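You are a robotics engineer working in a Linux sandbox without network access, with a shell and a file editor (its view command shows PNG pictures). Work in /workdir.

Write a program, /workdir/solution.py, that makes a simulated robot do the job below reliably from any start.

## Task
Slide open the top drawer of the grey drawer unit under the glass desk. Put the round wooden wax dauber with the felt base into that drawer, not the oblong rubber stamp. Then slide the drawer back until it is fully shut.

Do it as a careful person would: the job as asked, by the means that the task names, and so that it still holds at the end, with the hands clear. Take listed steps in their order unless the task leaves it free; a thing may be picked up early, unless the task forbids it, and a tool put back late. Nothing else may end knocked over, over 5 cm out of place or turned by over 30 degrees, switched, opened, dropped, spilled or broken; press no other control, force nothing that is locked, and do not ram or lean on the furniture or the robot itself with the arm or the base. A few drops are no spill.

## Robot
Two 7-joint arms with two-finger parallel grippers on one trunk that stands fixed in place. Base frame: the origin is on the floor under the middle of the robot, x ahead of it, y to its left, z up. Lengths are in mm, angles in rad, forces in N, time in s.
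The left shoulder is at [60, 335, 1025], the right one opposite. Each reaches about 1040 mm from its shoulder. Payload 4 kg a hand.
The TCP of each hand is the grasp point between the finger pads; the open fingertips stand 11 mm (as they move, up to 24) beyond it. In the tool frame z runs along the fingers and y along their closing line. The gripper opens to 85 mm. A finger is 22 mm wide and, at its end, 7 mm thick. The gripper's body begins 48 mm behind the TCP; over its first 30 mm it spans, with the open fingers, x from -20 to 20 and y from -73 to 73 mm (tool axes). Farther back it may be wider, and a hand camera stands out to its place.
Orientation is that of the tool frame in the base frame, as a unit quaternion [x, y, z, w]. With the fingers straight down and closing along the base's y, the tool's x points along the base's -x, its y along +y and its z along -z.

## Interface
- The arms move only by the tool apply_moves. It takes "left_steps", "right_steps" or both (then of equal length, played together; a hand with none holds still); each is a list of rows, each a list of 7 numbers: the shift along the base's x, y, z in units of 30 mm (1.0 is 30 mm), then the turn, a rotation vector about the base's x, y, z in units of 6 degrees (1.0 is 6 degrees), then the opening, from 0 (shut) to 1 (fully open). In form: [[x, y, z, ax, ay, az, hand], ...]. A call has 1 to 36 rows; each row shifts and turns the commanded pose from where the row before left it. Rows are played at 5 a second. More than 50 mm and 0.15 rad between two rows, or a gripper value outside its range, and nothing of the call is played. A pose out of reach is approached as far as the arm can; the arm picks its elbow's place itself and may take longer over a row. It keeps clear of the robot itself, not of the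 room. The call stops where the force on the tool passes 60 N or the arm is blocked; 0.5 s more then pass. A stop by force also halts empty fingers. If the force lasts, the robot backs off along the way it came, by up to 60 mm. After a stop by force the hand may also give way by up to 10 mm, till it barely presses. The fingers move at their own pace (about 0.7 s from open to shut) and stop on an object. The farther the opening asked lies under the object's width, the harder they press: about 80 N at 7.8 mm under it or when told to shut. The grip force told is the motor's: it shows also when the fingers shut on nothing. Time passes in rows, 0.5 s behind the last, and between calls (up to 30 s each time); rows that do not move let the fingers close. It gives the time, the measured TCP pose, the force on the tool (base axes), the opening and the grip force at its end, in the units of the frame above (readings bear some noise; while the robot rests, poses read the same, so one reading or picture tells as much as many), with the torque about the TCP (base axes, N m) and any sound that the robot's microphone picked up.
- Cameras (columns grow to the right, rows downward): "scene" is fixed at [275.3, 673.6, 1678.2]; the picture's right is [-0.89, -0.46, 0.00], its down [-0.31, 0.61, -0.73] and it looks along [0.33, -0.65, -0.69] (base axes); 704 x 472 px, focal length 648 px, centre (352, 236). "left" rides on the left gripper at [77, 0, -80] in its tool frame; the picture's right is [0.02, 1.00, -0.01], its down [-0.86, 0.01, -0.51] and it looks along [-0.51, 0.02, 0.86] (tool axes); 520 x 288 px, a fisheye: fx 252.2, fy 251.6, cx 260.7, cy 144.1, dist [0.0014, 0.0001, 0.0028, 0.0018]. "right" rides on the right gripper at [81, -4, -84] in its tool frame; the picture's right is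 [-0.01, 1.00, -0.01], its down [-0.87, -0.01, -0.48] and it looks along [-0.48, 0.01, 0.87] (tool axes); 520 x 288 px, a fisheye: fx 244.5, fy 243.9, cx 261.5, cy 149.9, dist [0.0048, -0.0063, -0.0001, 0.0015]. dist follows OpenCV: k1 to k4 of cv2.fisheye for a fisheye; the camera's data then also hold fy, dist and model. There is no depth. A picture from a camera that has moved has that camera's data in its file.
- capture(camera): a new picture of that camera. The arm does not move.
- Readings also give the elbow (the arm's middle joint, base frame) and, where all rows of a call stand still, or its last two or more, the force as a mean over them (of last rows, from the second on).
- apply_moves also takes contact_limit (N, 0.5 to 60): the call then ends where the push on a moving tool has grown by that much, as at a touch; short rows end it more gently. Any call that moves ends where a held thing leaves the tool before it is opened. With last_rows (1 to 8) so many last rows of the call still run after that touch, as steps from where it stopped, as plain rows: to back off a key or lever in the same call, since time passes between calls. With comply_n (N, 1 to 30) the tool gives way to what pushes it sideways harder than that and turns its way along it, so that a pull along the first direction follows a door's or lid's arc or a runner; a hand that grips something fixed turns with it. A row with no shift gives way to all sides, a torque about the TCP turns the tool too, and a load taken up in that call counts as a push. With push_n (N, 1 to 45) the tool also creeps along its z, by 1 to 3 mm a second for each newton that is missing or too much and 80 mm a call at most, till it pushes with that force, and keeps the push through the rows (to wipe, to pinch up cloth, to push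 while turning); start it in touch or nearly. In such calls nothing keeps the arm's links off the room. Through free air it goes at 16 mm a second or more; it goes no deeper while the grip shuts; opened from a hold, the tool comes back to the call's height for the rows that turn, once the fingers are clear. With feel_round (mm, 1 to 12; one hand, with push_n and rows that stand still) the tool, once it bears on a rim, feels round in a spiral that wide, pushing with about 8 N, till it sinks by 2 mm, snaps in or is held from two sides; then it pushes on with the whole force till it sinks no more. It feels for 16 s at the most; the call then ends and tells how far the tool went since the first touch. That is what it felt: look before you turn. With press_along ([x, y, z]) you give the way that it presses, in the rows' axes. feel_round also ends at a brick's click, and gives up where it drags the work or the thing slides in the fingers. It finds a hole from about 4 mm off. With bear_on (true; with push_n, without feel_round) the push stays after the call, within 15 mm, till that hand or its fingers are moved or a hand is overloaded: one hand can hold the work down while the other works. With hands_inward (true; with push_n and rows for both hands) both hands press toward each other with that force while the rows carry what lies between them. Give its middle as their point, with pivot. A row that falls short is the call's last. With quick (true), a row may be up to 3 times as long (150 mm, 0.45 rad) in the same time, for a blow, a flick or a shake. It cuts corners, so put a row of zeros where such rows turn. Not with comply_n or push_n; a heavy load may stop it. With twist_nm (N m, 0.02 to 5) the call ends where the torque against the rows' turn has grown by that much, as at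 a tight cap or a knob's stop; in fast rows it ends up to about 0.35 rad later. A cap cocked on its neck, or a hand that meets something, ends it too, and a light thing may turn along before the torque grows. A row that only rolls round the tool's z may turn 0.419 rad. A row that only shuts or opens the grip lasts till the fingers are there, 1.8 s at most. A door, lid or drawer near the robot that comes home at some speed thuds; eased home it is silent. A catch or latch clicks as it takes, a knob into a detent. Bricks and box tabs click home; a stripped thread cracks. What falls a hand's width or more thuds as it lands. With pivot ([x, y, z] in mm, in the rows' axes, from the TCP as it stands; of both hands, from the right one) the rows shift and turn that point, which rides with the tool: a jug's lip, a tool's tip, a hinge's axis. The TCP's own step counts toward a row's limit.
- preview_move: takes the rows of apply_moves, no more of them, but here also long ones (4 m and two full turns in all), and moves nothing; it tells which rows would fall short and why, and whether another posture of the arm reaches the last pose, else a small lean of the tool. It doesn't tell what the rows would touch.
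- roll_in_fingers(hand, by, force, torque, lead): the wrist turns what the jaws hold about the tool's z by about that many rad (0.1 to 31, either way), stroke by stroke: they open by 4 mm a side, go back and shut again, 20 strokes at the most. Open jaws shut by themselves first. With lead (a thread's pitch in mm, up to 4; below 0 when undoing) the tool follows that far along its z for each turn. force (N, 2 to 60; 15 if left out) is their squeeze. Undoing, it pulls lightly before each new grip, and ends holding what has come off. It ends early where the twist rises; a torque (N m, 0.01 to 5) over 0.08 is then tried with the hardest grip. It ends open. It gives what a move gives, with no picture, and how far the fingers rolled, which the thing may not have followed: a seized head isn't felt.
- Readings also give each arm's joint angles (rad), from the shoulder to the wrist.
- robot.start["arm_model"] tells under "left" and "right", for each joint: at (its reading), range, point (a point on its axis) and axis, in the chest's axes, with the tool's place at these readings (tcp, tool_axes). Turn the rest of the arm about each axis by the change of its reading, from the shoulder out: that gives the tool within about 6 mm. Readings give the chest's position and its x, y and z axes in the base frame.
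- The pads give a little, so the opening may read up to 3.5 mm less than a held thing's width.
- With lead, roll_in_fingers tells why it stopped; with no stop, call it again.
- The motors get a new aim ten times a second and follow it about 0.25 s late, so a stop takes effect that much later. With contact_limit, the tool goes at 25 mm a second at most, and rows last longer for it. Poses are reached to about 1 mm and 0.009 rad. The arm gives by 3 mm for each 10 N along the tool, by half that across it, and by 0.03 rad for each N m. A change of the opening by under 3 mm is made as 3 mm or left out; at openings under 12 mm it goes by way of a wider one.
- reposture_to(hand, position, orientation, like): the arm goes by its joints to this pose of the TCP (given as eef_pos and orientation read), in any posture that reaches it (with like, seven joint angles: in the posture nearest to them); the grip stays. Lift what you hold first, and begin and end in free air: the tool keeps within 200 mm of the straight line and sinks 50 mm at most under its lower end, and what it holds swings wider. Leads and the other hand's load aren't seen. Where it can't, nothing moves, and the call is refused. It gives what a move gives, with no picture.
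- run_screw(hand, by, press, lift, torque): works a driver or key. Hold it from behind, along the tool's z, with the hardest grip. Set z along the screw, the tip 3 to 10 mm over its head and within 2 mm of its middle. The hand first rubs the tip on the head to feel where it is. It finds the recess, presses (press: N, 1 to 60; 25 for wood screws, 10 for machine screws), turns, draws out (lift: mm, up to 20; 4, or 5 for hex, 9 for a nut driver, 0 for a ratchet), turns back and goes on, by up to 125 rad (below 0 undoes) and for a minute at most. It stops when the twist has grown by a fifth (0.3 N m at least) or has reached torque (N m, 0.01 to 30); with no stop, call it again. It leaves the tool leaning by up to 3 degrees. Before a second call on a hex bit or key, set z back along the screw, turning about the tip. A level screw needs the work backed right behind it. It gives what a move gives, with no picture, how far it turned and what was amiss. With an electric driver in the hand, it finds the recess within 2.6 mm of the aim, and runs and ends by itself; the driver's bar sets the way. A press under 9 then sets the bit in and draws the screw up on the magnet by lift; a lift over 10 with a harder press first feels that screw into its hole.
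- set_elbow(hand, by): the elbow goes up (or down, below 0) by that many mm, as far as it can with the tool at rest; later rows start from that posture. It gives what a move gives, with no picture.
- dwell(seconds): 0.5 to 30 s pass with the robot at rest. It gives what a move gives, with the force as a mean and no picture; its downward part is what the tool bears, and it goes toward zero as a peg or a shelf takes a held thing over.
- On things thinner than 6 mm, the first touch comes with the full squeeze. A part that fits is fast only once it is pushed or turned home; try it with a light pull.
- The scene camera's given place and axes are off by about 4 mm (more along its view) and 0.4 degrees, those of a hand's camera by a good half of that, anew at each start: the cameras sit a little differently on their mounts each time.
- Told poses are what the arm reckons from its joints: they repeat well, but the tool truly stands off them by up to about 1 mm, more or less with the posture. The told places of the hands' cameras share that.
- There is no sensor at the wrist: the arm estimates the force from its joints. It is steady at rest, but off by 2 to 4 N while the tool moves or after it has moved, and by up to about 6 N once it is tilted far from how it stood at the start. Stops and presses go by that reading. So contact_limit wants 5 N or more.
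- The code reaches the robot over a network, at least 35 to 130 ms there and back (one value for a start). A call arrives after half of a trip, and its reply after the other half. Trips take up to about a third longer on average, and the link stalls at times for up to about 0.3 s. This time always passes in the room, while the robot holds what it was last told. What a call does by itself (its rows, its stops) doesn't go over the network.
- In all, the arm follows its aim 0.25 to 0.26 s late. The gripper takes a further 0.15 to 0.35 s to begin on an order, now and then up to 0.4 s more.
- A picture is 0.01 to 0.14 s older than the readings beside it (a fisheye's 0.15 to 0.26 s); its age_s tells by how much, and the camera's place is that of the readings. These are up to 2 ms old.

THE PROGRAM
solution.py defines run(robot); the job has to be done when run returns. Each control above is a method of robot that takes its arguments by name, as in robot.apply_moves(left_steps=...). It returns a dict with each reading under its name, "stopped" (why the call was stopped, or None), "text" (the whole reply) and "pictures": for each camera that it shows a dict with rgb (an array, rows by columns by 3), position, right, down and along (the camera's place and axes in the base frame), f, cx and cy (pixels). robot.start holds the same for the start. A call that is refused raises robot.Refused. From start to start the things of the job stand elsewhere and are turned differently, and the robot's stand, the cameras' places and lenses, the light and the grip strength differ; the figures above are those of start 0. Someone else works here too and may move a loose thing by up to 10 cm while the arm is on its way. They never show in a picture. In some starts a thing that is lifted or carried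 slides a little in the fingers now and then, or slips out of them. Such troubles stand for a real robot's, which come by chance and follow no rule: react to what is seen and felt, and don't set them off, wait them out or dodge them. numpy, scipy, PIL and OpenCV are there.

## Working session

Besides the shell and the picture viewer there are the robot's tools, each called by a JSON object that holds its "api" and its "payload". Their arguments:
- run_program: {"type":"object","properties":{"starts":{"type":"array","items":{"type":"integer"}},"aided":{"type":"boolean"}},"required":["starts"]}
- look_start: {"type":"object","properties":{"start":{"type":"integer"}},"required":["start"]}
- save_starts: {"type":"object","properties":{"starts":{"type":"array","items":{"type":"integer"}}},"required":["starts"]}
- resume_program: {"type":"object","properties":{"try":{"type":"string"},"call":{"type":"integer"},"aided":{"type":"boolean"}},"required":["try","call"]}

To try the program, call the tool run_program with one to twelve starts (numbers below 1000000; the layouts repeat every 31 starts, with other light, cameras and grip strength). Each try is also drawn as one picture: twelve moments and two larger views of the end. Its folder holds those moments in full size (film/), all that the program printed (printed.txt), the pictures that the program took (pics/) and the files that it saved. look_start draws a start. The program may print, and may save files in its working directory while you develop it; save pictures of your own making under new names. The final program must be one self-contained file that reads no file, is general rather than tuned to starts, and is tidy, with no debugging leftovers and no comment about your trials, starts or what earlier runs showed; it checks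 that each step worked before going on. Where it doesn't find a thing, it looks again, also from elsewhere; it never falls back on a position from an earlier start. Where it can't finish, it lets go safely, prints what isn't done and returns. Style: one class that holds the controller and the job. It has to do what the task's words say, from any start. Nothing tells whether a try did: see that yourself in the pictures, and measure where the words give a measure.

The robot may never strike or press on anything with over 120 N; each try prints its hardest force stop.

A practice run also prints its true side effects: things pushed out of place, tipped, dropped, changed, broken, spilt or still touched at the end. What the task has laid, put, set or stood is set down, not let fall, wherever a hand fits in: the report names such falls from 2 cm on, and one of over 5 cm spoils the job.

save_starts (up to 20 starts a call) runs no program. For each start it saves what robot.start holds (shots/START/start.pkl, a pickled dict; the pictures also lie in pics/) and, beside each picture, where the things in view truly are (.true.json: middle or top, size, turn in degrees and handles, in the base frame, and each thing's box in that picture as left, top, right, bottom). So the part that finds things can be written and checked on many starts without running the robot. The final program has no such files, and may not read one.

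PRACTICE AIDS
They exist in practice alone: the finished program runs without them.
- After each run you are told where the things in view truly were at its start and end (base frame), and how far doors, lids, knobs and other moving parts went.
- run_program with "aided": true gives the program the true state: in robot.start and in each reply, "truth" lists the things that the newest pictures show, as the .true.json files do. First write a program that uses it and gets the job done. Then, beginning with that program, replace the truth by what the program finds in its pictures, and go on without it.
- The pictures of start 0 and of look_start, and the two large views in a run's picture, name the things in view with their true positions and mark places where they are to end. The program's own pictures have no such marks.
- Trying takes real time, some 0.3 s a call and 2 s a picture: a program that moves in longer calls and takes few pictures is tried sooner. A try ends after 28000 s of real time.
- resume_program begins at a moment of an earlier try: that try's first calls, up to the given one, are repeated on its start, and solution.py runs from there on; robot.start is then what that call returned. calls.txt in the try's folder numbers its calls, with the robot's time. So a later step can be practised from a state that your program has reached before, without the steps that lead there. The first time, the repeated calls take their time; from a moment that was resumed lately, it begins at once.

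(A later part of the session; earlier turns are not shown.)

```bash
cd /workdir && cat src/00_head.py src/10_geom.py src/20_move.py src/30_cam.py
```

```text
"""Opens the top drawer under the desk, puts the wax dauber into it and shuts it again.

Lengths are in mm. Besides the base frame there is the desk frame (a, b, z): its origin lies on
the floor under the middle of the shut top drawer's handle, a runs into the desk and b to the left.
"""
import collections
import itertools

import cv2
import numpy as np
from scipy import ndimage, optimize, signal
from scipy.spatial import distance
from scipy.spatial.transform import Rotation

HANDS = ("left", "right")
UP = np.array([0.0, 0.0, 1.0])
FULL_OPENING = 85.0
CAMERA_SQUINT = Rotation.from_euler("y", 30, degrees=True).as_matrix()   # from a hand camera's view to its tool
TALLEST_THING = 290.0   # kept free over any part of the desk that has not been surveyed
VOXEL = 6.0             # of the map of the things on the desk
FAR = 1000.0
BAR_LEVELS = np.array([1.0, 0.712, 0.31])   # rough heights of the unit's handles as parts of the top one's
HANDLE_OPENING = 42.0   # of the fingers as they go over the bar
HANDLE_STANDOFF = 80.0  # the hand begins this far from the bar
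HANDLE_RELEASE = 45.0   # and draws back this far from it
OPEN_REACH = 270.0      # how far the handle is drawn out beyond the desk's edge
FLOOR_LEVEL = 0.95      # the rough height of the drawer's floor as a part of its handle's; the rest is felt
DRAWER_WALL = 0.87      # half the drawer's inner width as a part of its handle's length
HOVER = 100.0           # the hand begins this far from the dauber
FRONT_STATIONS = ((50, 20), (50, 250), (50, 480))                   # a and b of the views down on the desk
OTHER_STATIONS = ((230, 380), (230, 130), (100, -150), (100, 700))
DAUBER_LEVELS = np.array([0.0, 0.24, 0.42, 0.58, 0.75, 0.9, 1.0])   # its turned shape: parts of its height
DAUBER_RADII = np.array([0.89, 1.0, 0.46, 0.46, 0.72, 0.69, 0.25])  # and, at these, of its base's radius

Sighting = collections.namedtuple("Sighting", "middle axis radius height match")
Transfer = collections.namedtuple("Transfer", "merit room hand joints places tools")


class DauberJob:
    """The controller of both arms and the job that it does with them."""

    class Stuck(Exception):
        """A step can't be done."""

    def __init__(self, robot):
        self.robot = robot
        self.state = dict(robot.start)
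        self.opening = {hand: FULL_OPENING for hand in HANDS}
        self.random = np.random.default_rng(0)
        self.arms = {}
        for hand in HANDS:
            self.load_arm(hand)
        self.overview = [self.prepare(*shot) for shot in robot.start["pictures"].items()]
        self.origin = None          # desk frame: origin, axes as columns, heading in degrees
        self.axes = None
        self.heading = None
        self.handle_z = None
        self.bar_length = None
        self.desk_z = None
        self.desk_edge = None       # a of the glass's front edge
        self.pulled = 0.0           # how far the drawer stands out
        self.runners = None         # the way that it slides in, once that has been felt
        self.spots = None           # bare places on its floor, as a and b
        self.survey = []            # the latest views of the desk top
        self.dauber = None          # its latest sighting
        self.clutter = None         # corner and distance field of the things on the desk

    # ------------------------------------------------------------------ geometry

    @staticmethod
    def unit(v):
        v = np.asarray(v, float)
        return v / np.maximum(np.linalg.norm(v, axis=-1, keepdims=True), 1e-9)

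    @staticmethod
    def tool_axes(heading, pitch, roll=0.0):
        """Fingers along a heading and pitched down (degrees); at roll 0 the camera is on top."""
        angles = np.stack(np.broadcast_arrays(heading, 90.0 + np.asarray(pitch), 180.0 + np.asarray(roll)), -1)
        return Rotation.from_euler("ZYZ", angles, degrees=True).as_matrix()

    def set_desk_frame(self, handle, heading):
        self.origin = np.array([handle[0], handle[1], 0.0])
        self.axes = Rotation.from_euler("z", heading, degrees=True).as_matrix()
        self.heading = float(heading)
        self.handle_z = float(handle[2])

    def to_base(self, points):
        return np.asarray(points, float) @ self.axes.T + self.origin

    def to_desk(self, points):
        return (np.asarray(points, float) - self.origin) @ self.axes

    @staticmethod
    def box_distance(points, low, high):
        outside = np.maximum(np.subtract(low, points), np.subtract(points, high))
        return np.linalg.norm(np.maximum(outside, 0), axis=-1) + np.minimum(outside.max(-1), 0)

    # ------------------------------------------------------------------ the arms' kinematics

    def load_arm(self, hand):
        model = self.robot.start["arm_model"][hand]
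        chest, axes = np.array(self.state["chest position"]), np.array(self.state["chest axes"])
        self.arms[hand] = arm = {
            "at": np.array(model["at"]),
            "range": np.array(model["range"]),
            "points": np.vstack([model["point"], model["tcp"]]) @ axes + chest,
            "axes": self.unit(np.array(model["axis"]) @ axes),
            "tool": (np.array(model["tool_axes"]) @ axes).T,
        }
        points, joint_axes, arm["upright tool"] = self.forward(hand, np.zeros(7))
        arm["signs"] = np.sign(joint_axes[:, 1] + joint_axes[:, 2])
        arm["shoulder"] = points[1]
        arm["lengths"] = np.diff(points[1::2, 2])

    def forward(self, hand, joints):
        """Places of the seven joints and the TCP, the joints' axes, and the tool's axes."""
        arm = self.arms[hand]
        shape = np.shape(joints)[:-1]
        change = (joints - arm["at"]).reshape(-1, 7)
        turn = np.broadcast_to(np.eye(3), (len(change), 3, 3))
        points, axes = [np.broadcast_to(arm["points"][0], (len(change), 3))], []
        for angle, axis, link in zip(change.T, arm["axes"], np.diff(arm["points"], axis=0)):
            axes.append(turn @ axis)
            turn = turn @ Rotation.from_rotvec(angle[:, None] * axis).as_matrix()
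            points.append(points[-1] + turn @ link)
        return (np.stack(points, 1).reshape(*shape, 8, 3), np.stack(axes, 1).reshape(*shape, 7, 3),
                (turn @ arm["tool"]).reshape(*shape, 3, 3))

    def settle(self, hand, joints, places, tools, rounds=2):
        """Brings postures to nearby poses with the least joint motion, as the arm itself does."""
        for _ in range(rounds):
            points, axes, now = self.forward(hand, joints)
            twist = Rotation.from_matrix(tools @ now.transpose(0, 2, 1)).as_rotvec()
            error = np.hstack([(places - points[:, 7]) / 300, twist])
            jacobian = np.concatenate([np.cross(axes, points[:, 7:] - points[:, :7]) / 300, axes], 2)
            normal = jacobian.transpose(0, 2, 1) @ jacobian + 2e-4 * np.eye(6)
            joints = joints + np.clip((jacobian @ np.linalg.solve(normal, error[..., None]))[..., 0], -0.4, 0.4)
        return joints

    def joint_margin(self, hand, joints):
        low, high = self.arms[hand]["range"].T
        return np.minimum(joints - low, high - joints).min(-1)

    def postures(self, hand, places, tools, swivels=(-50, -25, 0, 25, 50)):
        """Postures that reach the poses with the elbow swung from straight up by the given degrees,
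        and for each of them the index of its pose."""
        arm = self.arms[hand]
        upper, fore, last = arm["lengths"]
        places, tools = np.reshape(places, (-1, 3)), np.reshape(tools, (-1, 3, 3))
        span = np.linalg.norm(places - last * tools[:, :, 2] - arm["shoulder"], axis=1)
        index = np.repeat(np.flatnonzero((span < upper + fore - 6) & (span > 250)), len(swivels))
        if not len(index):
            return np.zeros((0, 7)), index
        swivel = np.radians(np.resize(swivels, len(index)))[:, None]
        span = span[index, None]
        line = (places[index] - last * tools[index, :, 2] - arm["shoulder"]) / span
        above = self.unit(UP - line * line[:, 2:])
        along = (upper ** 2 - fore ** 2 + span ** 2) / (2 * span)
        elbow = line * along + np.sqrt(upper ** 2 - along ** 2) * (
            np.cos(swivel) * above + np.sin(swivel) * np.cross(line, above))
        turn, angles = Rotation.identity(len(index)), []
        for link in (elbow, line * span - elbow, tools[index, :, 2]):
            x, y, z = turn.inv().apply(link).T
            angles += [np.arctan2(y, x), np.arctan2(np.hypot(x, y), z)]
            turn = turn * Rotation.from_euler("ZY", np.stack(angles[-2:], 1))
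        rest = turn.inv().as_matrix() @ tools[index] @ arm["upright tool"].T
        angles = np.stack(angles + [np.arctan2(rest[:, 1, 0], rest[:, 0, 0])], 1)
        flipped_wrist = angles * [1, 1, 1, 1, 1, -1, 1] + [0, 0, 0, 0, np.pi, 0, np.pi]
        joints = (np.vstack([angles, flipped_wrist]) * arm["signs"] + np.pi) % (2 * np.pi) - np.pi
        index = np.tile(index, 2)
        joints = self.settle(hand, joints, places[index], tools[index], 5)
        miss = np.linalg.norm(self.forward(hand, joints)[0][:, 7] - places[index], axis=1)
        good = (miss < 1) & (self.joint_margin(hand, joints) > 0.2) & (np.abs(joints[:, 4]) < 2.1)
        return joints[good], index[good]

    def follow(self, hand, joints, places, tools, steps=8):
        """The postures that the arm runs through on straight lines from pose to pose, for many
        routes at once (places: routes x poses x 3), and which routes it can follow with ease."""
        points, _, tool = self.forward(hand, joints)
        place, path, able = points[:, 7], [joints], np.ones(len(joints), bool)
        for goal, goal_tool in zip(places.swapaxes(0, 1), tools.swapaxes(0, 1)):
            twist = Rotation.from_matrix(goal_tool @ tool.transpose(0, 2, 1)).as_rotvec()
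            for part in np.arange(1, steps + 1) / steps:
                path.append(self.settle(hand, path[-1], place + part * (goal - place),
                                        Rotation.from_rotvec(part * twist).as_matrix() @ tool))
                able &= (self.joint_margin(hand, path[-1]) > 0.15) & (np.abs(path[-1] - path[-2]).max(1) < 0.45)
            able &= np.linalg.norm(self.forward(hand, path[-1])[0][:, 7] - goal, axis=1) < 2
            place, tool = goal, goal_tool
        return np.stack(path, 1), able

    # ------------------------------------------------------------------ clearances

    def balls(self, hand, joints, opening, fingers=True):
        """Centres and radii of balls that cover the arm and its hand."""
        points, _, tool = self.forward(hand, joints)
        half = opening / 2
        shape = [(0, 0, z, 42) for z in (-235, -195, -155, -118)]
        shape += [(0, 0, -310, 52), (0, 0, -275, 48), (0, 0, -75, 28), (-38, 0, -102, 26),
                  (82, 0, -96, 22), (55, 25, -150, 27), (55, -25, -150, 27)]
        for side in (-1, 1):
            shape += [(0, side * (40 + half / 4), -78, 22), (0, side * (half + 13), -42, 21)]
            if fingers:
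                shape += [(0, side * (half + 3), -15, 12), (0, side * (half + 3), 6, 12)]
        shape = np.array(shape, float)
        centres = [points[..., 7:, :] + shape[:, :3] @ tool.swapaxes(-1, -2)]
        for first, second, count in ((1, 3, 7), (3, 5, 6)):
            part = np.arange(1, count + 1)[:, None] / count
            centres.append(points[..., first, None, :] * (1 - part) + points[..., second, None, :] * part)
        return np.concatenate(centres, -2), np.r_[shape[:, 3], [55] * 6, 65, 55, [48] * 5]

    def furniture(self):
        """Boxes in the desk frame that cover the desk, the drawer unit and its top drawer."""
        h, out, edge, top = self.handle_z, self.pulled, self.desk_edge - 12, self.desk_z
        wall = DRAWER_WALL * self.bar_length
        boxes = [((edge, -420, top - 75), (900, 2000, top)),
                 ((edge + 25, -420, top - 110), (900, 2000, top)),
                 ((edge, -420, 0), (edge + 80, -230, top)),
                 ((40, -250, 0), (600, 250, top)),
                 ((-10, -120, 0), (40, 120, 0.75 * h)),
                 ((-10 - out, -110, h - 10), (40 - out, 110, h + 10)),
                 ((38 - out, -240, 0.85 * h), (72 - out, 240, 1.15 * h)),
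                 ((60 - out, -200, 0.85 * h), (60, 200, FLOOR_LEVEL * h)),
                 ((60 - out, wall, 0.9 * h), (60, 215, 1.07 * h)),
                 ((60 - out, -215, 0.9 * h), (60, -wall, 1.07 * h))]
        if self.clutter is None:
            boxes.append(((self.desk_edge + 10, -420, top), (900, 2000, top + TALLEST_THING)))
        return boxes

    def clutter_distance(self, points):
        """How far the points are from the things on the desk; under its top these are never near."""
        corner, field = self.clutter
        cells = np.moveaxis((self.to_desk(points) - corner) / VOXEL, -1, 0)
        return np.where(cells[2] < -3, FAR, ndimage.map_coordinates(field, cells, order=1, mode="nearest"))

    def clearance(self, hand, joints, opening=None, fingers=True):
        """How far the arm in these postures stays from the room and from the rest of the robot;
        for a grasp, the fingers' ends and the layer in which the dauber stands are left out."""
        if joints.size > 20000:
            return np.concatenate([self.clearance(hand, half, opening, fingers) for half in np.array_split(joints, 2)])
        centres, radii = self.balls(hand, joints, self.opening[hand] if opening is None else opening, fingers)
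        local = self.to_desk(centres)
        gap = np.min([self.box_distance(local, *box) for box in self.furniture()], axis=0)
        if self.clutter is not None:
            gap = np.minimum(gap, self.clutter_distance(centres))
        if fingers:
            low, high = (self.desk_edge, -420, self.desk_z), (900, 2000, self.desk_z + 60)
            gap = np.minimum(gap, self.box_distance(local, low, high))
        for box in (((-100, -480, 680), (180, 480, 755)), ((-100, -100, 0), (130, 100, 700)),
                    ((-100, -50, 700), (0, 50, 2000))):
            gap = np.minimum(gap, self.box_distance(centres, *box))
        other = self.other(hand)
        things, sizes = self.balls(other, self.joints(other), self.opening[other])
        things = np.vstack([things, self.robot.start["pictures"]["scene"]["position"],
                            self.arms[other]["shoulder"] - np.outer([0, 80, 160, 240], UP)])
        sizes = np.r_[sizes + 30, [80] * 5]
        flat = centres.reshape(-1, 3)
        gap = np.minimum(gap, (distance.cdist(flat, things) - sizes).min(1).reshape(gap.shape))
        own_post = distance.cdist(flat, self.arms[hand]["shoulder"] - np.outer([160, 240], UP)).min(1) - 70
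        return (np.minimum(gap, own_post.reshape(gap.shape)) - radii).min(-1)

    # ------------------------------------------------------------------ moving

    @staticmethod
    def other(hand):
        return HANDS[hand == "left"]

    def joints(self, hand):
        return np.array(self.state[hand + "_joint angles"], float)

    def pose(self, hand):
        return (np.array(self.state[hand + "_eef_pos"], float),
                Rotation.from_quat(self.state[hand + "_orientation"]).as_matrix())

    def force(self, hand):
        return np.array(self.state[hand + "_contact_force"], float)

    def width(self, hand):
        return float(self.state[hand + "_grip_width"])

    def play(self, hand, rows, **options):
        """Plays rows of six numbers at the hand's present opening; returns why they were stopped, if so."""
        rows = [[*map(float, row), self.opening[hand] / FULL_OPENING] for row in rows]
        for first in range(0, len(rows), 36):
            self.state.update(self.robot.apply_moves(**{hand + "_steps": rows[first:first + 36]}, **options))
            if self.state["stopped"]:
                break
        return self.state["stopped"]

    def glide(self, hand, places, tools=None, step=25.0, **options):
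        """Moves the TCP in straight lines through one pose or several, by that many mm a row."""
        place, tool = self.pose(hand)
        places = np.reshape(places, (-1, 3))
        tools = np.broadcast_to(tool if tools is None else tools, (len(places), 3, 3))
        rows = []
        for goal, goal_tool in zip(places, tools):
            shift, twist = goal - place, Rotation.from_matrix(goal_tool @ tool.T).as_rotvec(degrees=True)
            count = int(max(np.linalg.norm(shift) / step, np.linalg.norm(twist) / 5)) + 1
            rows += [np.r_[shift / 30, twist / 6] / count] * count
            place, tool = goal, goal_tool
        return self.play(hand, rows, **options)

    def grip(self, hand, opening, **options):
        self.opening[hand] = float(np.clip(opening, 0, FULL_OPENING))
        self.play(hand, np.zeros((2, 6)), **options)
        return self.width(hand)

    def joint_route(self, hand, goals):
        """A short chain of postures to one of the goals along which the arm stays clear, or None."""
        start = self.joints(hand)
        goals = goals[np.argsort(np.linalg.norm(goals - start, axis=1))]
        room_here, room_there = self.clearance(hand, start) - 4, self.clearance(hand, goals) - 4
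        low, high = self.arms[hand]["range"].T
        for stops, spread, count in ((0, 0, len(goals)), (1, 0.3, 150), (2, 0.4, 300), (2, 0.6, 500)):
            which = np.arange(count) % len(goals)
            chains = np.linspace(np.broadcast_to(start, (count, 7)), goals[which], stops + 2, axis=1)
            detour = self.random.normal(0, spread, (count, 1, 7)) + self.random.normal(0, spread / 2, (count, stops, 7))
            chains[:, 1:-1] = np.clip(chains[:, 1:-1] + detour, low + 0.25, high - 0.25)
            paths = np.linspace(chains[:, :-1], chains[:, 1:], 48 // (stops + 1), axis=2).reshape(count, -1, 7)
            points = self.forward(hand, paths)[0]
            gone, to_go = (np.linalg.norm(points - points[:, [end]], axis=-1).max(-1) for end in (0, -1))
            wanted = np.minimum(room_here + 0.08 * gone, room_there[which, None] + 0.08 * to_go)
            free = (self.clearance(hand, paths) > np.minimum(wanted, 35)).all(1)
            if free.any():
                length = np.linalg.norm(np.diff(points[:, :, 3::2], axis=1), axis=-1).sum((1, 2))
                length += 150 * np.linalg.norm(np.diff(chains, axis=1), axis=-1).sum(1)
                return chains[np.argmin(np.where(free, length, np.inf))]
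        return None

    def swing(self, hand, goal, stride=1.0):
        """Turns the joints evenly to a posture, in shorter strides where long ones are refused."""
        start = self.joints(hand)
        for joints in np.linspace(start, goal, int(np.abs(goal - start)[:6].max() / stride) + 2)[1:]:
            points, _, tool = self.forward(hand, joints)
            try:
                self.state.update(self.robot.reposture_to(
                    hand=hand, position=points[7].tolist(),
                    orientation=Rotation.from_matrix(tool).as_quat().tolist(), like=joints.tolist()))
            except self.robot.Refused:
                if stride > 0.2:
                    return self.swing(hand, goal, 0.2)
                self.glide(hand, points[7], tool)
            if self.state["stopped"] or np.abs(self.joints(hand) - joints)[[1, 3, 5]].max() > 0.4:
                return False
        return True

    def travel(self, hand, goals):
        """Takes the empty hand through free air to one of these postures; tells whether it got there."""
        chain = self.joint_route(hand, goals)
        if chain is None: print('NOROUTE', len(goals), self.clearance(hand, self.joints(hand)))  # DEV
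        return chain is not None and all(self.swing(hand, joints) for joints in chain[1:])

    def travel_to(self, hand, places, tools, ranks):
        """Takes the empty hand to one of these poses: of those with room to spare, one of lowest rank."""
        choices = []
        for extra, swivels in ((0, (-15, 0, 15)), (1.5, (-45, -30, 30, 45))):
            joints, index = self.postures(hand, places, tools, swivels)
            if len(joints):
                roomy = self.clearance(hand, joints) > 25
                choices += [(rank + extra, joints[roomy & (ranks[index] == rank)]) for rank in set(ranks[index[roomy]])]
        if not choices: print('NOROOM')  # DEV
        return any(self.travel(hand, goals) for _, goals in sorted(choices, key=lambda choice: choice[0])[:3])

    def park(self, hand):
        """Draws the arm up in front of its own shoulder, out of the other one's way."""
        side = np.sign(self.arms[hand]["shoulder"][1])
        x, y, z, roll = np.array(list(itertools.product((380, 440), (420, 300), (1230, 1300), (-90, 0, 90, 180)))).T
        places = np.column_stack([x, side * y, z])
        if np.linalg.norm(places - self.pose(hand)[0], axis=1).min() < 10:
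            return True
        return self.travel_to(hand, places, self.tool_axes(0, 85, roll), np.arange(len(z)) // 4)

    def hands_near(self, point):
        """Both hands, first the one whose shoulder is nearer to a point of the desk frame."""
        return sorted(HANDS, key=lambda hand: np.linalg.norm(self.arms[hand]["shoulder"] - self.to_base(point)))

    def look(self, hands, eye, target, rolls=(0,)):
        """A view of a target from about this place (both in the desk frame) by the first of the hands
        that gets there: a list of that one view, or an empty one."""
        start = self.robot.start
        ranks = np.repeat(np.arange(5), 40)
        eyes = self.to_base(eye) + 30 * ranks[:, None] * self.unit(self.random.normal(size=(len(ranks), 3)))
        x, y, z = self.unit(self.to_base(target) - eyes).T
        spins = np.resize(rolls, len(ranks)) + self.random.uniform(-1, 1, len(ranks)) * (8 + 8 * ranks)
        tools = self.tool_axes(np.degrees(np.arctan2(y, x)), np.degrees(np.arcsin(-z)), spins) @ CAMERA_SQUINT
        for hand in hands:
            mount = Rotation.from_quat(start[hand + "_orientation"]).inv().apply(
                np.subtract(start["pictures"][hand]["position"], start[hand + "_eef_pos"]))
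            self.park(self.other(hand))
            if self.travel_to(hand, eyes - tools @ mount, tools, ranks):
                return [self.capture(hand)]
        return []

    # ------------------------------------------------------------------ cameras

    def capture(self, camera):
        return self.prepare(camera, self.robot.capture(camera=camera)["pictures"][camera])

    def prepare(self, camera, picture):
        """Adds the camera's axes, maps of light, colour and edges, and a mask of what the arms don't hide."""
        view = dict(picture, camera=camera, position=np.array(picture["position"], float))
        u, _, v = np.linalg.svd([picture["right"], picture["down"], picture["along"]])
        view["axes"] = u @ v
        view["focal"] = np.array([picture["f"], picture.get("fy", picture["f"])])
        view["centre"] = np.array([picture["cx"], picture["cy"]]) - 0.5
        colour = cv2.GaussianBlur(np.asarray(picture["rgb"], np.float32), (0, 0), 0.7)
        view["light"] = np.log(colour.mean(2) + 20)
        view["warmth"] = np.log((colour[..., 0] + 15) / (colour[..., 2] + 15))
        view["glare"] = colour[..., 0] > 249
        view["grain"] = self.grain(view["light"])
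        rows, columns = view["light"].shape
        view["rays"] = np.float32(self.rays(view, np.stack(np.meshgrid(np.arange(columns), np.arange(rows)), -1)))
        hidden = view["rays"] @ view["axes"][2] < 0.55
        for hand in HANDS:
            centres, radii = self.balls(hand, self.joints(hand), self.width(hand))
            for offset, radius in zip(centres - view["position"], radii + (3 if hand == camera else 15)):
                if np.linalg.norm(offset) > radius + 35:
                    hidden |= view["rays"] @ offset > np.sqrt(offset @ offset - radius ** 2)
        view["open"] = (~hidden).astype(np.float32)
        return view

    @staticmethod
    def grain(light):
        """For each pixel a complex number: its size (up to 1) tells how plain an edge is there,
        its angle is twice that of the edge's normal."""
        slope = ndimage.sobel(light, 1) + 1j * ndimage.sobel(light, 0)
        energy = ndimage.gaussian_filter(np.abs(slope) ** 2, 1)
        return ndimage.gaussian_filter(slope ** 2, 1) / (energy + 4 * np.percentile(energy, 35) + 1e-3)

    @staticmethod
    def lens(view, angle):
        return 1 + sum(k * angle ** (2 * i + 2) for i, k in enumerate(view["dist"]))

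    def project(self, view, points):
        local = (points - view["position"]) @ view["axes"].T
        if view.get("model") == "fisheye":
            radius = np.hypot(local[..., :1], local[..., 1:2]) + 1e-9
            angle = np.arctan2(radius, local[..., 2:])
            scale = angle * self.lens(view, np.minimum(angle, 1.3)) / radius
        else:
            scale = 1 / np.maximum(local[..., 2:], 1.0)
        return view["centre"] + view["focal"] * scale * local[..., :2]

    def rays(self, view, pixels):
        flat = (np.asarray(pixels, float) - view["centre"]) / view["focal"]
        if view.get("model") == "fisheye":
            radius = angle = np.linalg.norm(flat, axis=-1, keepdims=True) + 1e-9
            for _ in range(4):
                angle = radius / self.lens(view, np.minimum(angle, 1.3))
            flat = flat * np.tan(angle) / radius
        return self.unit(flat @ view["axes"][:2] + view["axes"][2])

    @staticmethod
    def at_height(view, rays, z):
        return view["position"] + rays * ((z - view["position"][2]) / np.minimum(rays[..., 2], -1e-3))[..., None]

    @staticmethod
    def sample(image, pixels, outside=0.0):
        """The values of a one-channel picture at these pixels."""
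        return ndimage.map_coordinates(image, [pixels[..., 1], pixels[..., 0]], order=1, cval=outside)

    def best_fit(self, score, guess, spread, rounds=18, count=150):
        """Maximises a score of many parameter sets at once by a narrowing random search."""
        mean, cover = np.array(guess, float), np.diag(np.square(spread, dtype=float))
        for _ in range(rounds):
            trials = self.random.multivariate_normal(mean, cover, count)
            best = trials[np.argsort(-score(trials))[:count // 6]]
            cover = 0.3 * cover + 0.7 * (best - mean).T @ (best - mean) / len(best)
            mean = best.mean(0)
        return mean
```

```bash
cd /workdir && cat src/40_handle.py src/45_desk.py
```

```text
    # ------------------------------------------------------------------ finding the drawers

    def bar_contrast(self, view, middles, headings, lengths):
        """How well a bright level bar of that middle, heading and length shows in the view (0 to 1)."""
        angle = np.radians(headings)
        along = np.stack([-np.sin(angle), np.cos(angle), 0 * angle], -1)
        across = self.unit(np.cross(middles - view["position"], along))
        half = np.asarray(lengths, float)[..., None] / 2
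        stations = np.concatenate([half * np.linspace(-0.96, 0.96, 10), half + [7, 35], -half - [7, 35]], -1)
        offsets = np.array([-11.5, -4, 0, 4, 11.5])
        points = (middles[..., None, None, :] + stations[..., None, None] * along[..., None, None, :]
                  + offsets[:, None] * across[..., None, None, :])
        pixels = self.project(view, points)
        light = self.sample(view["light"], pixels, 9.0)
        sides = light[..., [0, 4]]
        ridge = light[..., 1:4].mean(-1) - 0.7 * sides.max(-1) - 0.3 * sides.min(-1)
        ridge = np.tanh(np.maximum(ridge, 0) / 0.25) * self.sample(view["open"], pixels[..., 2, :])
        return np.maximum(ridge[..., :10].mean(-1) - 0.8 * ridge[..., 10:].mean(-1), 0)

    def handles_contrast(self, view, fits):
        """Contrast of each of three bars under each other for each fit, which holds the top bar's x, y
        and z, the heading and the bars' length."""
        middles = np.repeat(fits[:, None, :3], 3, 1)
        middles[..., 2] *= BAR_LEVELS
        return self.bar_contrast(view, middles, fits[:, 3:4], fits[:, 4:5])

    def bar_guesses(self, view):
        """Fits that would explain the view's short bright lines as a top handle, at any height."""
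        light = cv2.GaussianBlur(view["light"], (0, 0), 1.2)
        x, y = np.meshgrid(np.arange(-20, 21), np.arange(-20, 21))
        angles = np.radians(np.arange(0, 180, 5))
        lines = np.zeros((len(angles), *light.shape), np.float32)
        for angle, line in zip(angles, lines):
            along, across = x * np.cos(angle) + y * np.sin(angle), y * np.cos(angle) - x * np.sin(angle)
            strips = [np.exp(-(along / 13) ** 4 - (across - shift) ** 2) for shift in (0, -5, 5)]
            middle, one, other = (cv2.filter2D(light, -1, strip / strip.sum()) for strip in strips)
            line += middle - np.maximum(one, other)
        strength = lines.max(0) * view["open"]
        rows, columns = np.nonzero((strength == ndimage.maximum_filter(strength, 11)) & (strength > 0.04))
        order = np.argsort(-strength[rows, columns])[:60]
        pixels = np.stack([columns[order], rows[order]], -1)[:, None]
        angle = angles[lines[:, rows[order], columns[order]].argmax(0), None]
        heights = np.arange(340.0, 680.0, 7.0)
        here, beside = (self.at_height(view, self.rays(view, pixels + shift), heights).reshape(-1, 3)
                        for shift in (0, np.stack([np.cos(angle), np.sin(angle)], -1)))
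        along = self.unit(beside - here)
        inward = np.cross(along, UP)
        inward *= np.sign((inward * here).sum(1, keepdims=True))
        near = (np.hypot(*here.T[:2]) < 1250) & ((inward * here).sum(1) > 450) & (inward[:, 0] > 0)
        rest = np.column_stack([np.degrees(np.arctan2(inward[:, 1], inward[:, 0])), np.full(len(here), 175)])
        return np.vstack([np.hstack([here + shift * along, rest])[near] for shift in (-50, -25, 0, 25, 50)])

    def fit_handles(self, view):
        """The fits for which this view shows all three bars."""
        def score(fits):
            return np.sqrt(self.handles_contrast(view, fits) + 0.05).sum(1) - ((fits[:, 4] - 175) / 70) ** 4

        guesses, fits = self.bar_guesses(view), []
        scores = np.concatenate([score(some) for some in np.array_split(guesses, len(guesses) // 500 + 1)])
        for _ in range(min(len(guesses), 3)):
            guess = guesses[np.argmax(scores)]
            scores[np.linalg.norm(guesses[:, :3] - guess[:3], axis=1) < 60] = 0
            fits.append(self.best_fit(score, guess, [8, 8, 6, 2, 15]))
        return [fit for fit in fits if self.handles_contrast(view, fit[None]).min() > 0.25]

    def find_handles(self, views):
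        """Sets the desk frame roughly, if one view shows all three handles and another bears that out
        within the error of the cameras' mounts; tells whether they do."""
        def support(fit):
            inward = [np.cos(np.radians(fit[3])), np.sin(np.radians(fit[3])), 0, 0, 0]
            shifted = fit + np.outer(np.arange(-45, 46, 3), inward)
            return np.sort([self.handles_contrast(view, shifted).sum(1).max() for view in views])

        fits = [fit for view in views for fit in self.fit_handles(view) if len(views) > 1 and support(fit)[-2] > 1]
        self.dbg = [(fit.round(), support(fit).astype(float).round(1)) for fit in fits]  # DEV
        if fits:
            best = max(fits, key=lambda fit: support(fit).sum())
            *middle, heading, self.bar_length = np.median([fit for fit in fits if np.abs(fit - best).max() < 50], 0)
            self.set_desk_frame(middle, heading)
        return bool(fits)

    def bar_sights(self, view, a, height, search):
        """Rays, in the desk's axes, through the middle of a bar within so many mm of this place."""
        across = self.unit(np.cross(self.to_base((a, 0, height)) - view["position"], self.axes[:, 1]))
        offsets = np.arange(-search - 10, search + 10, 0.5)
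        sights = []
        for b in (-55, -18, 18, 55):
            line = self.to_base([(a, b + shift, height) for shift in range(-18, 19, 3)])
            pixels = self.project(view, line[:, None] + offsets[:, None] * across)
            seen = ndimage.minimum_filter1d(self.sample(view["open"], pixels).min(0), 5)
            slope = ndimage.gaussian_filter1d(np.gradient(np.median(self.sample(view["light"], pixels), 0)) * seen, 1.5)
            edges = np.max([np.maximum(np.roll(slope, half), 0) * np.maximum(-np.roll(slope, -half), 0)
                            for half in range(10, 16)], 0)[20:-20]
            if edges.max() > 2e-4:
                middle = line.mean(0) + offsets[20 + np.argmax(edges)] * across
                sights.append(self.unit(middle - view["position"]) @ self.axes)
        return sights

    def bar_ends(self, views, bars):
        """Where along b the bars, given by their a and z, begin and end."""
        b = np.arange(-170, 171)
        shine, seen = np.zeros(len(b)), np.full(len(b), 1e-3)
        for view, (a, height) in itertools.product(views, bars):
            line = self.to_base(np.column_stack([0 * b + a, b, 0 * b + height]))
            across = self.unit(np.cross(line[0] - view["position"], self.axes[:, 1]))
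            pixels = self.project(view, line[:, None] + np.outer([-11, -3, 0, 3, 11], across))
            weight = self.sample(view["open"], pixels).min(1)
            shine += weight * (self.sample(view["light"], pixels) @ [-3, 2, 2, 2, -3])
            seen += weight
        shine /= seen
        total = np.cumsum(shine - 0.35 * np.median(shine[np.abs(b) < 40]))
        return b[np.argmin(total[b <= 0])], np.argmax(total[b >= 0])

    def measure_handles(self, views):
        """Sets the desk frame exactly by close views of the bars; tells whether the top one then shows
        in its place from two directions."""
        out, heights = 0.0, self.handle_z * BAR_LEVELS
        for search in (28, 10, 6):
            sights = [(self.to_desk(view["position"]), ray, bar) for view in views for bar in range(3)
                      for ray in self.bar_sights(view, -out * (bar == 0), heights[bar], search)]
            if len(sights) < 8:
                return False
            eyes, rays, bars = map(np.array, zip(*sights))

            def misses(fit):
                normals = self.unit(np.cross(rays, [-np.tan(np.radians(fit[2])), 1, 0]))
                points = np.column_stack([np.where(bars == 0, fit[0], fit[1]), 0 * bars, fit[3 + bars]])
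                return ((points - eyes) * normals).sum(1)

            guess = np.r_[-out, 0, 0, heights]
            fit = optimize.least_squares(lambda f: np.r_[misses(f), 0.01 * (f - guess), 0.1 * (f[1] - f[0])],
                                         guess, loss="soft_l1").x
            out, heights = (fit[1] - fit[0]) * (fit[1] - fit[0] > 12), fit[3:]
            self.set_desk_frame(self.to_base((fit[0] + out, 0, heights[0])), self.heading + fit[2])
        first, last = self.bar_ends(views, list(zip((-out, 0, 0), heights)))
        self.set_desk_frame(self.to_base((0, (first + last) / 2, heights[0])), self.heading)
        self.pulled, self.bar_length, top = out, float(last - first), self.to_base((-out, 0, heights[0]))
        slopes = [self.unit(top - view["position"])[2] for view in views
                  if self.bar_contrast(view, top, self.heading, self.bar_length) > 0.25]
        return (130 < self.bar_length < 230 and len(slopes) > 1 and np.ptp(slopes) > 0.25
                and np.abs(heights / heights[0] - BAR_LEVELS).max() < 0.07)

    def seen_pulled(self, view):
        """How far out the top drawer stands by a view from above, or None if that doesn't show:
        its handle lies just before the pale top of its front."""
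        outs = np.arange(-20.0, 460.0)
        middles = self.grid(-outs, 0, self.handle_z)[:, 0]
        bar = self.bar_contrast(view, middles, self.heading, 0 * outs + self.bar_length)
        pixels = self.project(view, self.grid(42 - outs, np.arange(-180, 181, 15), 1.15 * self.handle_z))
        seen = ndimage.minimum_filter1d(self.sample(view["open"], pixels), 15, axis=0)
        fall = -ndimage.gaussian_filter1d(self.sample(view["light"], pixels), 2, axis=0, order=1)
        front = ndimage.maximum_filter1d((seen * np.tanh(np.maximum(fall, 0) / 0.03)).mean(1), 27)
        a, _, z = self.to_desk(view["position"])
        at_edge = z + (1.15 * self.handle_z - z) * (self.desk_edge - a) / np.maximum(42 - outs - a, 1)
        front[(at_edge > self.desk_z - 130) & (42 - outs > self.desk_edge)] = 0.35   # behind the desk's rail
        score = (bar + 0.05) * (front ** 2 + 0.1) * np.where(np.abs(outs - self.pulled) < 15, 1.5, 1)
        self.dbg = np.round([score.max(), bar[score.argmax()], front[score.argmax()], score[np.abs(outs - outs[score.argmax()]) > 15].max()], 2).astype(float).round(2)  # DEV
        return float(outs[np.argmax(score)]) if score.max() > 0.05 else None

    # ------------------------------------------------------------------ the desk and what stands on it

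    def grid(self, a, b, z):
        """A level grid of points in the base frame, given in the desk frame."""
        return self.to_base(np.stack(np.meshgrid(a, b, z, indexing="ij"), -1))[:, :, 0]

    def measure_desk(self, views):
        """Finds the height at which the views of the desk top agree, and on that level the front edge
        of the bluish glass; tells whether both show clearly."""
        def agreement(height, cell):
            points = self.grid(np.arange(-100, 460, cell), np.arange(-400, 900, cell), height)
            patterns = []
            for view in views:
                pixels = self.project(view, points)
                seen = ndimage.minimum_filter(self.sample(view["open"], pixels), 7)
                detail = ndimage.gaussian_filter(self.sample(view["warmth"], pixels), 0.8)
                patterns.append(seen * np.tanh((detail - ndimage.gaussian_filter(detail, 2)) / 0.1))
            return np.sum(np.square(np.sum(patterns, 0))) - np.sum(np.square(patterns))

        z = max(np.arange(1.3 * self.handle_z, 1.75 * self.handle_z, 6), key=lambda height: agreement(height, 7))
        z = max(z + np.arange(-8.0, 9.0), key=lambda height: agreement(height, 4))
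        z -= 5   # what agrees is the flat things that lie on the glass
        a = np.arange(-130.0, 60.0, 2.0)
        line = self.grid(a, np.arange(-240, 800, 15), z)
        steps, weights = 0.0, 10.0
        for view in views:
            pixels = self.project(view, line)
            seen = ndimage.minimum_filter1d(self.sample(view["open"], pixels), 9, axis=0)
            step = -ndimage.gaussian_filter1d(self.sample(view["warmth"], pixels), 2, axis=0, order=1)
            steps, weights = steps + (np.tanh(step / 0.04) * seen).sum(1), weights + seen.sum(1)
        self.dbg = round(float((steps / weights).max()), 2)  # DEV
        if (steps / weights).max() < 0.1:
            return False
        self.desk_z, self.desk_edge = z, a[np.argmax(steps / weights)]
        return True
```

```bash
cd /workdir && cat src/47_clutter.py src/50_dauber.py
```

```text
    def traced(self, views, curves):
        """How well edges run along curves of points (up to 1); each view comes with its own curves."""
        total, weight = 0.0, 0.5
        for view, points in zip(views, curves):
            pixels = self.project(view, points)
            middles, ways = (pixels[..., 1:, :] + pixels[..., :-1, :]) / 2, np.diff(pixels, axis=-2) @ [1, 1j]
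            seen = self.sample(view["open"], middles)
            total -= seen * (self.sample(view["grain"], middles) * np.exp(-2j * np.angle(ways))).real
            weight += seen
        return (total / weight).mean(-1)

    def vessel_outline(self, views, fits):
        """How well base, rim and sides show for each fit: a foot's x, y and z, both radii and a height."""
        angles = np.linspace(0, 2 * np.pi, 25)
        circle = np.column_stack([np.cos(angles), np.sin(angles), 0 * angles])
        foot, base, rim, height = np.split(fits[:, None], [3, 4, 5], -1)
        top = foot + height * UP
        asides = [self.unit(np.cross(foot - view["position"], UP)) * [[-1], [1]] for view in views]
        sides = [np.linspace(foot + base * aside, top + rim * aside, 9, axis=2) for aside in asides]
        return np.column_stack([self.traced(views, itertools.repeat(foot + base * circle)),
                                self.traced(views, itertools.repeat(top + rim * circle)),
                                self.traced(views, sides).mean(1)])

    def rings_on_desk(self, views):
        """Middles and radii of the clearest circles that the views share on the desk top."""
        points = self.grid(np.arange(self.desk_edge, 460, 3), np.arange(-350, 800, 3), self.desk_z + 3)
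        grain, weight = 0.0, 0.5
        for view in views:
            pixels = self.project(view, points)
            seen = ndimage.minimum_filter(self.sample(view["open"], pixels), 5)
            grain, weight = grain + seen * self.grain(self.sample(view["light"], pixels)), weight + seen
        y, x = 3 * np.mgrid[-24:25, -24:25]
        radii = np.arange(24, 64, 2)
        rings = np.exp(-((np.hypot(x, y) - radii[:, None, None]) / 2) ** 2 - 2j * np.arctan2(y, x))
        scores = np.array([signal.fftconvolve(grain / weight, ring / np.abs(ring).sum(), "same").real for ring in rings])
        best = scores.max(0)
        peaks = best == ndimage.maximum_filter(best, 21)
        order = np.argsort(-best[peaks])[:14]
        return zip(points[peaks][order], radii[scores.argmax(0)[peaks][order]])

    def round_things(self, views):
        """Foot, radius and height of the round things on the desk; of clear vessels only that outline shows."""
        def score(fits):
            return self.vessel_outline(views, fits).sum(1)

        things = []
        for foot, radius in self.rings_on_desk(views):
            guesses = np.array([[*foot, radius, flare * radius, height]
                                for flare in np.arange(1, 1.4, 0.06) for height in range(66, 210, 4)])
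            fit = self.best_fit(score, guesses[np.argmax(score(guesses))], [2, 2, 2, 2, 2, 3], 6, 60)
            self.dbg2 = getattr(self, 'dbg2', []) + [(fit, self.vessel_outline(views, fit[None])[0])]  # DEV
            if (self.vessel_outline(views, fit[None]) > [0.2, 0.18, 0.35]).all():
                things.append((fit[:3], max(fit[3:5]), fit[5]))
        return things

    def solid_mask(self, view):
        """What is unlike the desk's glass in a view, or None if too little of the desk shows."""
        warmth, light = cv2.GaussianBlur(view["warmth"], (0, 0), 1.2), view["light"]
        a, b, _ = np.moveaxis(self.to_desk(self.at_height(view, view["rays"], self.desk_z)), -1, 0)
        glass = (a > self.desk_edge + 10) & (a < 300) & (b > -280) & (b < 750) & (view["open"] > 0)
        if glass.sum() < 3000:
            return None
        glass &= warmth <= np.percentile(warmth[glass], 60)
        warmer, lighter = warmth - np.median(warmth[glass]), light - np.median(light[glass])
        solid = (warmer > 0.07 + 0.3 * abs(np.median(warmth[glass]))) | (warmer < -0.35) | (lighter < -0.7)
        solid |= view["glare"] & (lighter > 0.03)
        return cv2.morphologyEx(np.float32(solid), cv2.MORPH_CLOSE, np.ones((7, 7)))

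    def solid_heights(self, views, ground):
        """How high things stand on these points of the desk: space is free where bare glass shows through it."""
        masks = [(view, solid) for view, solid in zip(views, map(self.solid_mask, views)) if solid is not None]
        heights, standing = np.zeros(ground.shape[:2]), True
        for level in np.arange(3, TALLEST_THING, 12):
            seen = free = 0.0
            for view, solid in masks:
                pixels = self.project(view, ground + level * UP)
                shown = self.sample(view["open"], pixels)
                seen, free = seen + shown, free + shown * (1 - self.sample(solid, pixels))
            standing &= free < 0.3 + 0.15 * seen
            heights += 12 * standing
        return heights

    def map_clutter(self, views, allowance):
        """Maps the distance from the things on the desk but the dauber. The allowance (up to 1) is
        for what may not show, as a bottle's cap or a jug's handle."""
        a, b = np.arange(self.desk_edge - 200, 520, VOXEL), np.arange(-450, 950, VOXEL)
        ground = self.grid(a, b, self.desk_z)

        def away(place):
            return np.linalg.norm((ground - place)[..., :2], axis=-1)

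        counted = (a[:, None] > self.desk_edge + 12) & (away(self.dauber.middle) > 45)
        heights = ndimage.grey_opening(self.solid_heights(views, ground) * counted, 3)
        heights = ndimage.grey_dilation(np.minimum(heights + 42 * allowance * (heights > 60), TALLEST_THING), 3)
        for foot, radius, height in self.round_things(views):
            if np.linalg.norm((foot - self.dauber.middle)[:2]) > 30:
                handle = 50 * allowance * (radius > 46 and height > 110)
                heights = np.maximum(heights, (away(foot) < radius + 5 + handle) * (height + 3))
        self.dbg = 0 * heights, heights  # DEV
        levels = np.arange(0, TALLEST_THING + 200, VOXEL)
        field = np.full((*heights.shape, len(levels)), FAR, np.float32)
        for top in np.unique(heights[heights > 0]):
            aside = ndimage.distance_transform_edt(heights < top) - ndimage.distance_transform_edt(heights >= top)
            aside, above = np.float32(VOXEL * aside[..., None]), np.float32(levels - top)
            gap = np.where((aside > 0) & (above > 0), np.hypot(aside, above), np.maximum(aside, above))
            field = np.minimum(field, gap)
        self.clutter = np.array([a[0], b[0], self.desk_z]), field
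    # ------------------------------------------------------------------ finding the dauber

    def warm_spots(self, views, low, high, z):
        """Places within reach, over a level patch of the desk frame, where a small wood-coloured thing may be."""
        points = self.grid(np.arange(low[0], high[0], 4), np.arange(low[1], high[1], 4), z + 25)
        total, weight = 0.0, 1.0
        for view in views:
            pixels = self.project(view, points)
            seen = self.sample(view["open"], pixels)
            warmth = seen * self.sample(view["warmth"], pixels)
            core, around = (ndimage.gaussian_filter(warmth, size) / (ndimage.gaussian_filter(seen, size) + 1e-3)
                            for size in (2.5, 8))
            total, weight = total + seen * np.tanh((core - around) / 0.25), weight + seen
        score = ndimage.gaussian_filter(total / weight, 1.5)
        away = np.min([np.linalg.norm(points - arm["shoulder"], axis=-1) for arm in self.arms.values()], 0)
        peaks = (score == ndimage.maximum_filter(score, 11)) & (score > 0.08) & (away < 1070)
        return points[peaks][np.argsort(-score[peaks])[:14]]

    @staticmethod
    def cut_out(view, middle):
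        """The eye, the rays round a place and how much of a warm thing at that place each one shows."""
        offset = middle - view["position"]
        miss = np.linalg.norm(np.cross(view["rays"], offset), axis=-1)
        window = (miss < 62) & (view["rays"] @ offset > 0) & (view["open"] > 0)
        miss, rays, warmth = miss[window], view["rays"][window], view["warmth"][window]
        if (miss < 20).sum() < 0.4 * np.pi * (20 * view["f"] / np.linalg.norm(offset)) ** 2:
            return None
        wood = np.percentile(warmth[miss < 20], 55)
        ground = np.percentile(np.append(warmth[(miss > 36) & (warmth < wood - 0.18)], wood - 0.18), 80)
        share = np.clip(2 * (warmth - ground) / min(wood - ground, 0.9) - 0.5, 0, 1)
        keep = np.linspace(0, len(rays) - 1, min(len(rays), 1500)).astype(int)
        return view["position"], rays[keep], share[keep]

    @staticmethod
    def outline_gap(eye, rays, dauber):
        """By how much each ray passes outside the dauber."""
        start = eye - dauber.middle
        reach = np.arange(-36, 37, 3.0) - (rays @ start)[:, None]
        level = start @ dauber.axis + reach * (rays @ dauber.axis)[:, None]
        radius = np.sqrt(np.maximum(start @ start + reach * (reach + 2 * (rays @ start)[:, None]) - level ** 2, 0))
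        outline = dauber.radius * np.interp(level / dauber.height + 0.5, DAUBER_LEVELS, DAUBER_RADII)
        return np.maximum(radius - outline, np.abs(level) - dauber.height / 2).min(1)

    @staticmethod
    def on_felt(eye, rays, dauber):
        """How fully each ray meets the pale felt under the dauber, which shows only if it lies (0 to 1)."""
        foot = dauber.middle - 0.45 * dauber.height * dauber.axis - eye
        hits = rays * (foot @ dauber.axis / np.maximum(rays @ dauber.axis, 1e-3))[:, None]
        return 0.5 - 0.5 * np.tanh((np.linalg.norm(hits - foot, axis=1) - dauber.radius) / 3)

    def outline_match(self, cut, dauber):
        """1 where the warm thing fills the dauber's outline and ends there, less where it doesn't."""
        eye, rays, share = cut
        gap = self.outline_gap(eye, rays, dauber)
        inside, beside = (gap < -1.5) & (self.on_felt(eye, rays, dauber) < 0.1), (gap > 1.5) & (gap < 10)
        return (share[inside].sum() - share[beside].sum()) / (inside.sum() + 1)

    def fit_dauber(self, views, spot, z, lying):
        """The dauber that best explains the views, standing or lying near a spot on a level at height z.
        Up to half of the views may have something else in the way; one view out of several counts for less."""
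        cuts = [cut for cut in (self.cut_out(view, spot) for view in views) if cut]
        size, spread = ((23, 52), (4, 9)) if self.dauber is None else (self.dauber[2:4], (0.7, 1.5))

        def shape(fit):
            x, y, level, radius, height, turn = fit
            axis = self.unit([np.cos(turn), np.sin(turn), -0.22]) if lying else UP
            return Sighting(np.array([x, y, level + (0.85 * radius if lying else height / 2)]), axis, radius, height, 0)

        def miss(eye, rays, share, dauber):
            filled = 0.5 - 0.5 * np.tanh(self.outline_gap(eye, rays, dauber) / 3)
            return (filled * (1 - 0.6 * self.on_felt(eye, rays, dauber)) - share) * 40 / len(rays) ** 0.5

        def misses(fit):
            expected = (fit[2:5] - np.r_[z, size]) / np.r_[2, spread]
            return np.concatenate([expected, *(miss(*cut, shape(fit)) for cut in cuts)])

        def refine(guess):
            return optimize.least_squares(misses, guess, x_scale=[1, 1, 1, 1, 1, 0.05], ftol=1e-3, max_nfev=12)

        guesses = [np.r_[spot[:2], z, size, turn] for turn in np.radians(range(0, 360 if lying else 1, 90))]
        if not cuts:
            return shape(guesses[0])
        needed = max(len(cuts) // 2, min(len(cuts), 2))
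        trust = 0.85 if len(cuts) == 1 < len(views) else 1.0
        fit = min(map(refine, guesses), key=lambda result: result.cost).x
        for slack in (0.25, 0.1, 0.1):
            fit = refine(fit).x
            matches = [self.outline_match(cut, shape(fit)) for cut in cuts]
            least = min(max(matches) - slack, sorted(matches)[-needed])
            cuts = [cut for cut, match in zip(cuts, matches) if match >= least]
        self.dbg = np.round(matches, 2)  # DEV
        return shape(fit)._replace(match=trust * float(np.mean(sorted(matches)[-needed:])))

    def find_dauber(self, views, low, high, z, least):
        """The sightings over a level patch of the desk frame that match at least so well, the best first.
        The stamp's oblong base and ball handle match a round outline far less well."""
        spots, found = self.warm_spots(views, low, high, z), []
        for lying, spot in itertools.product((False, True), spots):
            if lying and any(seen.match > 0.92 for seen in found):
                break
            seen = self.fit_dauber(views, spot, z, lying)
            if seen.match > least and 16 < seen.radius < 30 and 32 < seen.height < min(75, 3.1 * seen.radius):
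                found.append(seen)
        print('SEEN', len(views), [(self.to_desk(s.middle).round().tolist(), 'LYING' * int(s.axis[2] < .9), round(s.match, 2)) for s in found])  # DEV
        return sorted(found, key=lambda seen: -seen.match - 0.04 * seen.axis[2])

    def find_dauber_near(self, views, middle, reach, least, z=None):
        """The best such sighting near a place, or None."""
        centre = self.to_desk(middle)[:2]
        return next(iter(self.find_dauber(views, centre - reach, centre + reach, z or self.desk_z, least)), None)

    def may_be_dauber(self, seen):
        """Not if the last survey showed a thing in this sighting's place, and the dauber elsewhere."""
        cuts = [cut for cut in (self.cut_out(view, seen.middle) for view in self.survey) if cut]
        return (not cuts or np.linalg.norm(seen.middle - self.dauber.middle) < 45
                or np.median([self.outline_match(cut, seen) for cut in cuts]) < 0.3)

    def look_down(self, a, b):
        """A view of a stretch of the desk top from high above."""
        hands = self.hands_near((0, b + 200, self.desk_z))
        return self.look(hands, (a - 140, b, self.desk_z + 470), (a, b, self.desk_z))

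    def look_round(self, middle):
        """Slanted views of a place on the desk from three sides."""
        a, b, z = self.to_desk(middle)
        hands = self.hands_near((0, b + 200, z))[:1]
        return [view for side in (210, 0, -210) for view in
                self.look(hands, (self.desk_edge - 140, b + side, z + 240 + 0.3 * a), (a + 20, b, z))]

    def survey_desk(self, stations):
        """Looks for the dauber from above these stations, and makes sure of its shape from the sides;
        tells whether it was found."""
        views = [view for station in stations for view in self.look_down(*station)]
        found = views and self.find_dauber(views, (self.desk_edge - 10, -400), (520, 950), self.desk_z, 0.75)
        for rough in list(filter(self.may_be_dauber, found))[:2]:
            more = views + self.look_round(rough.middle)
            self.measure_desk(more)
            seen = self.find_dauber_near(more, rough.middle, 140, 0.83 if self.survey else 0.88)
            if seen and self.may_be_dauber(seen):
                self.dauber, self.survey = seen, more
                return True
        return False
```

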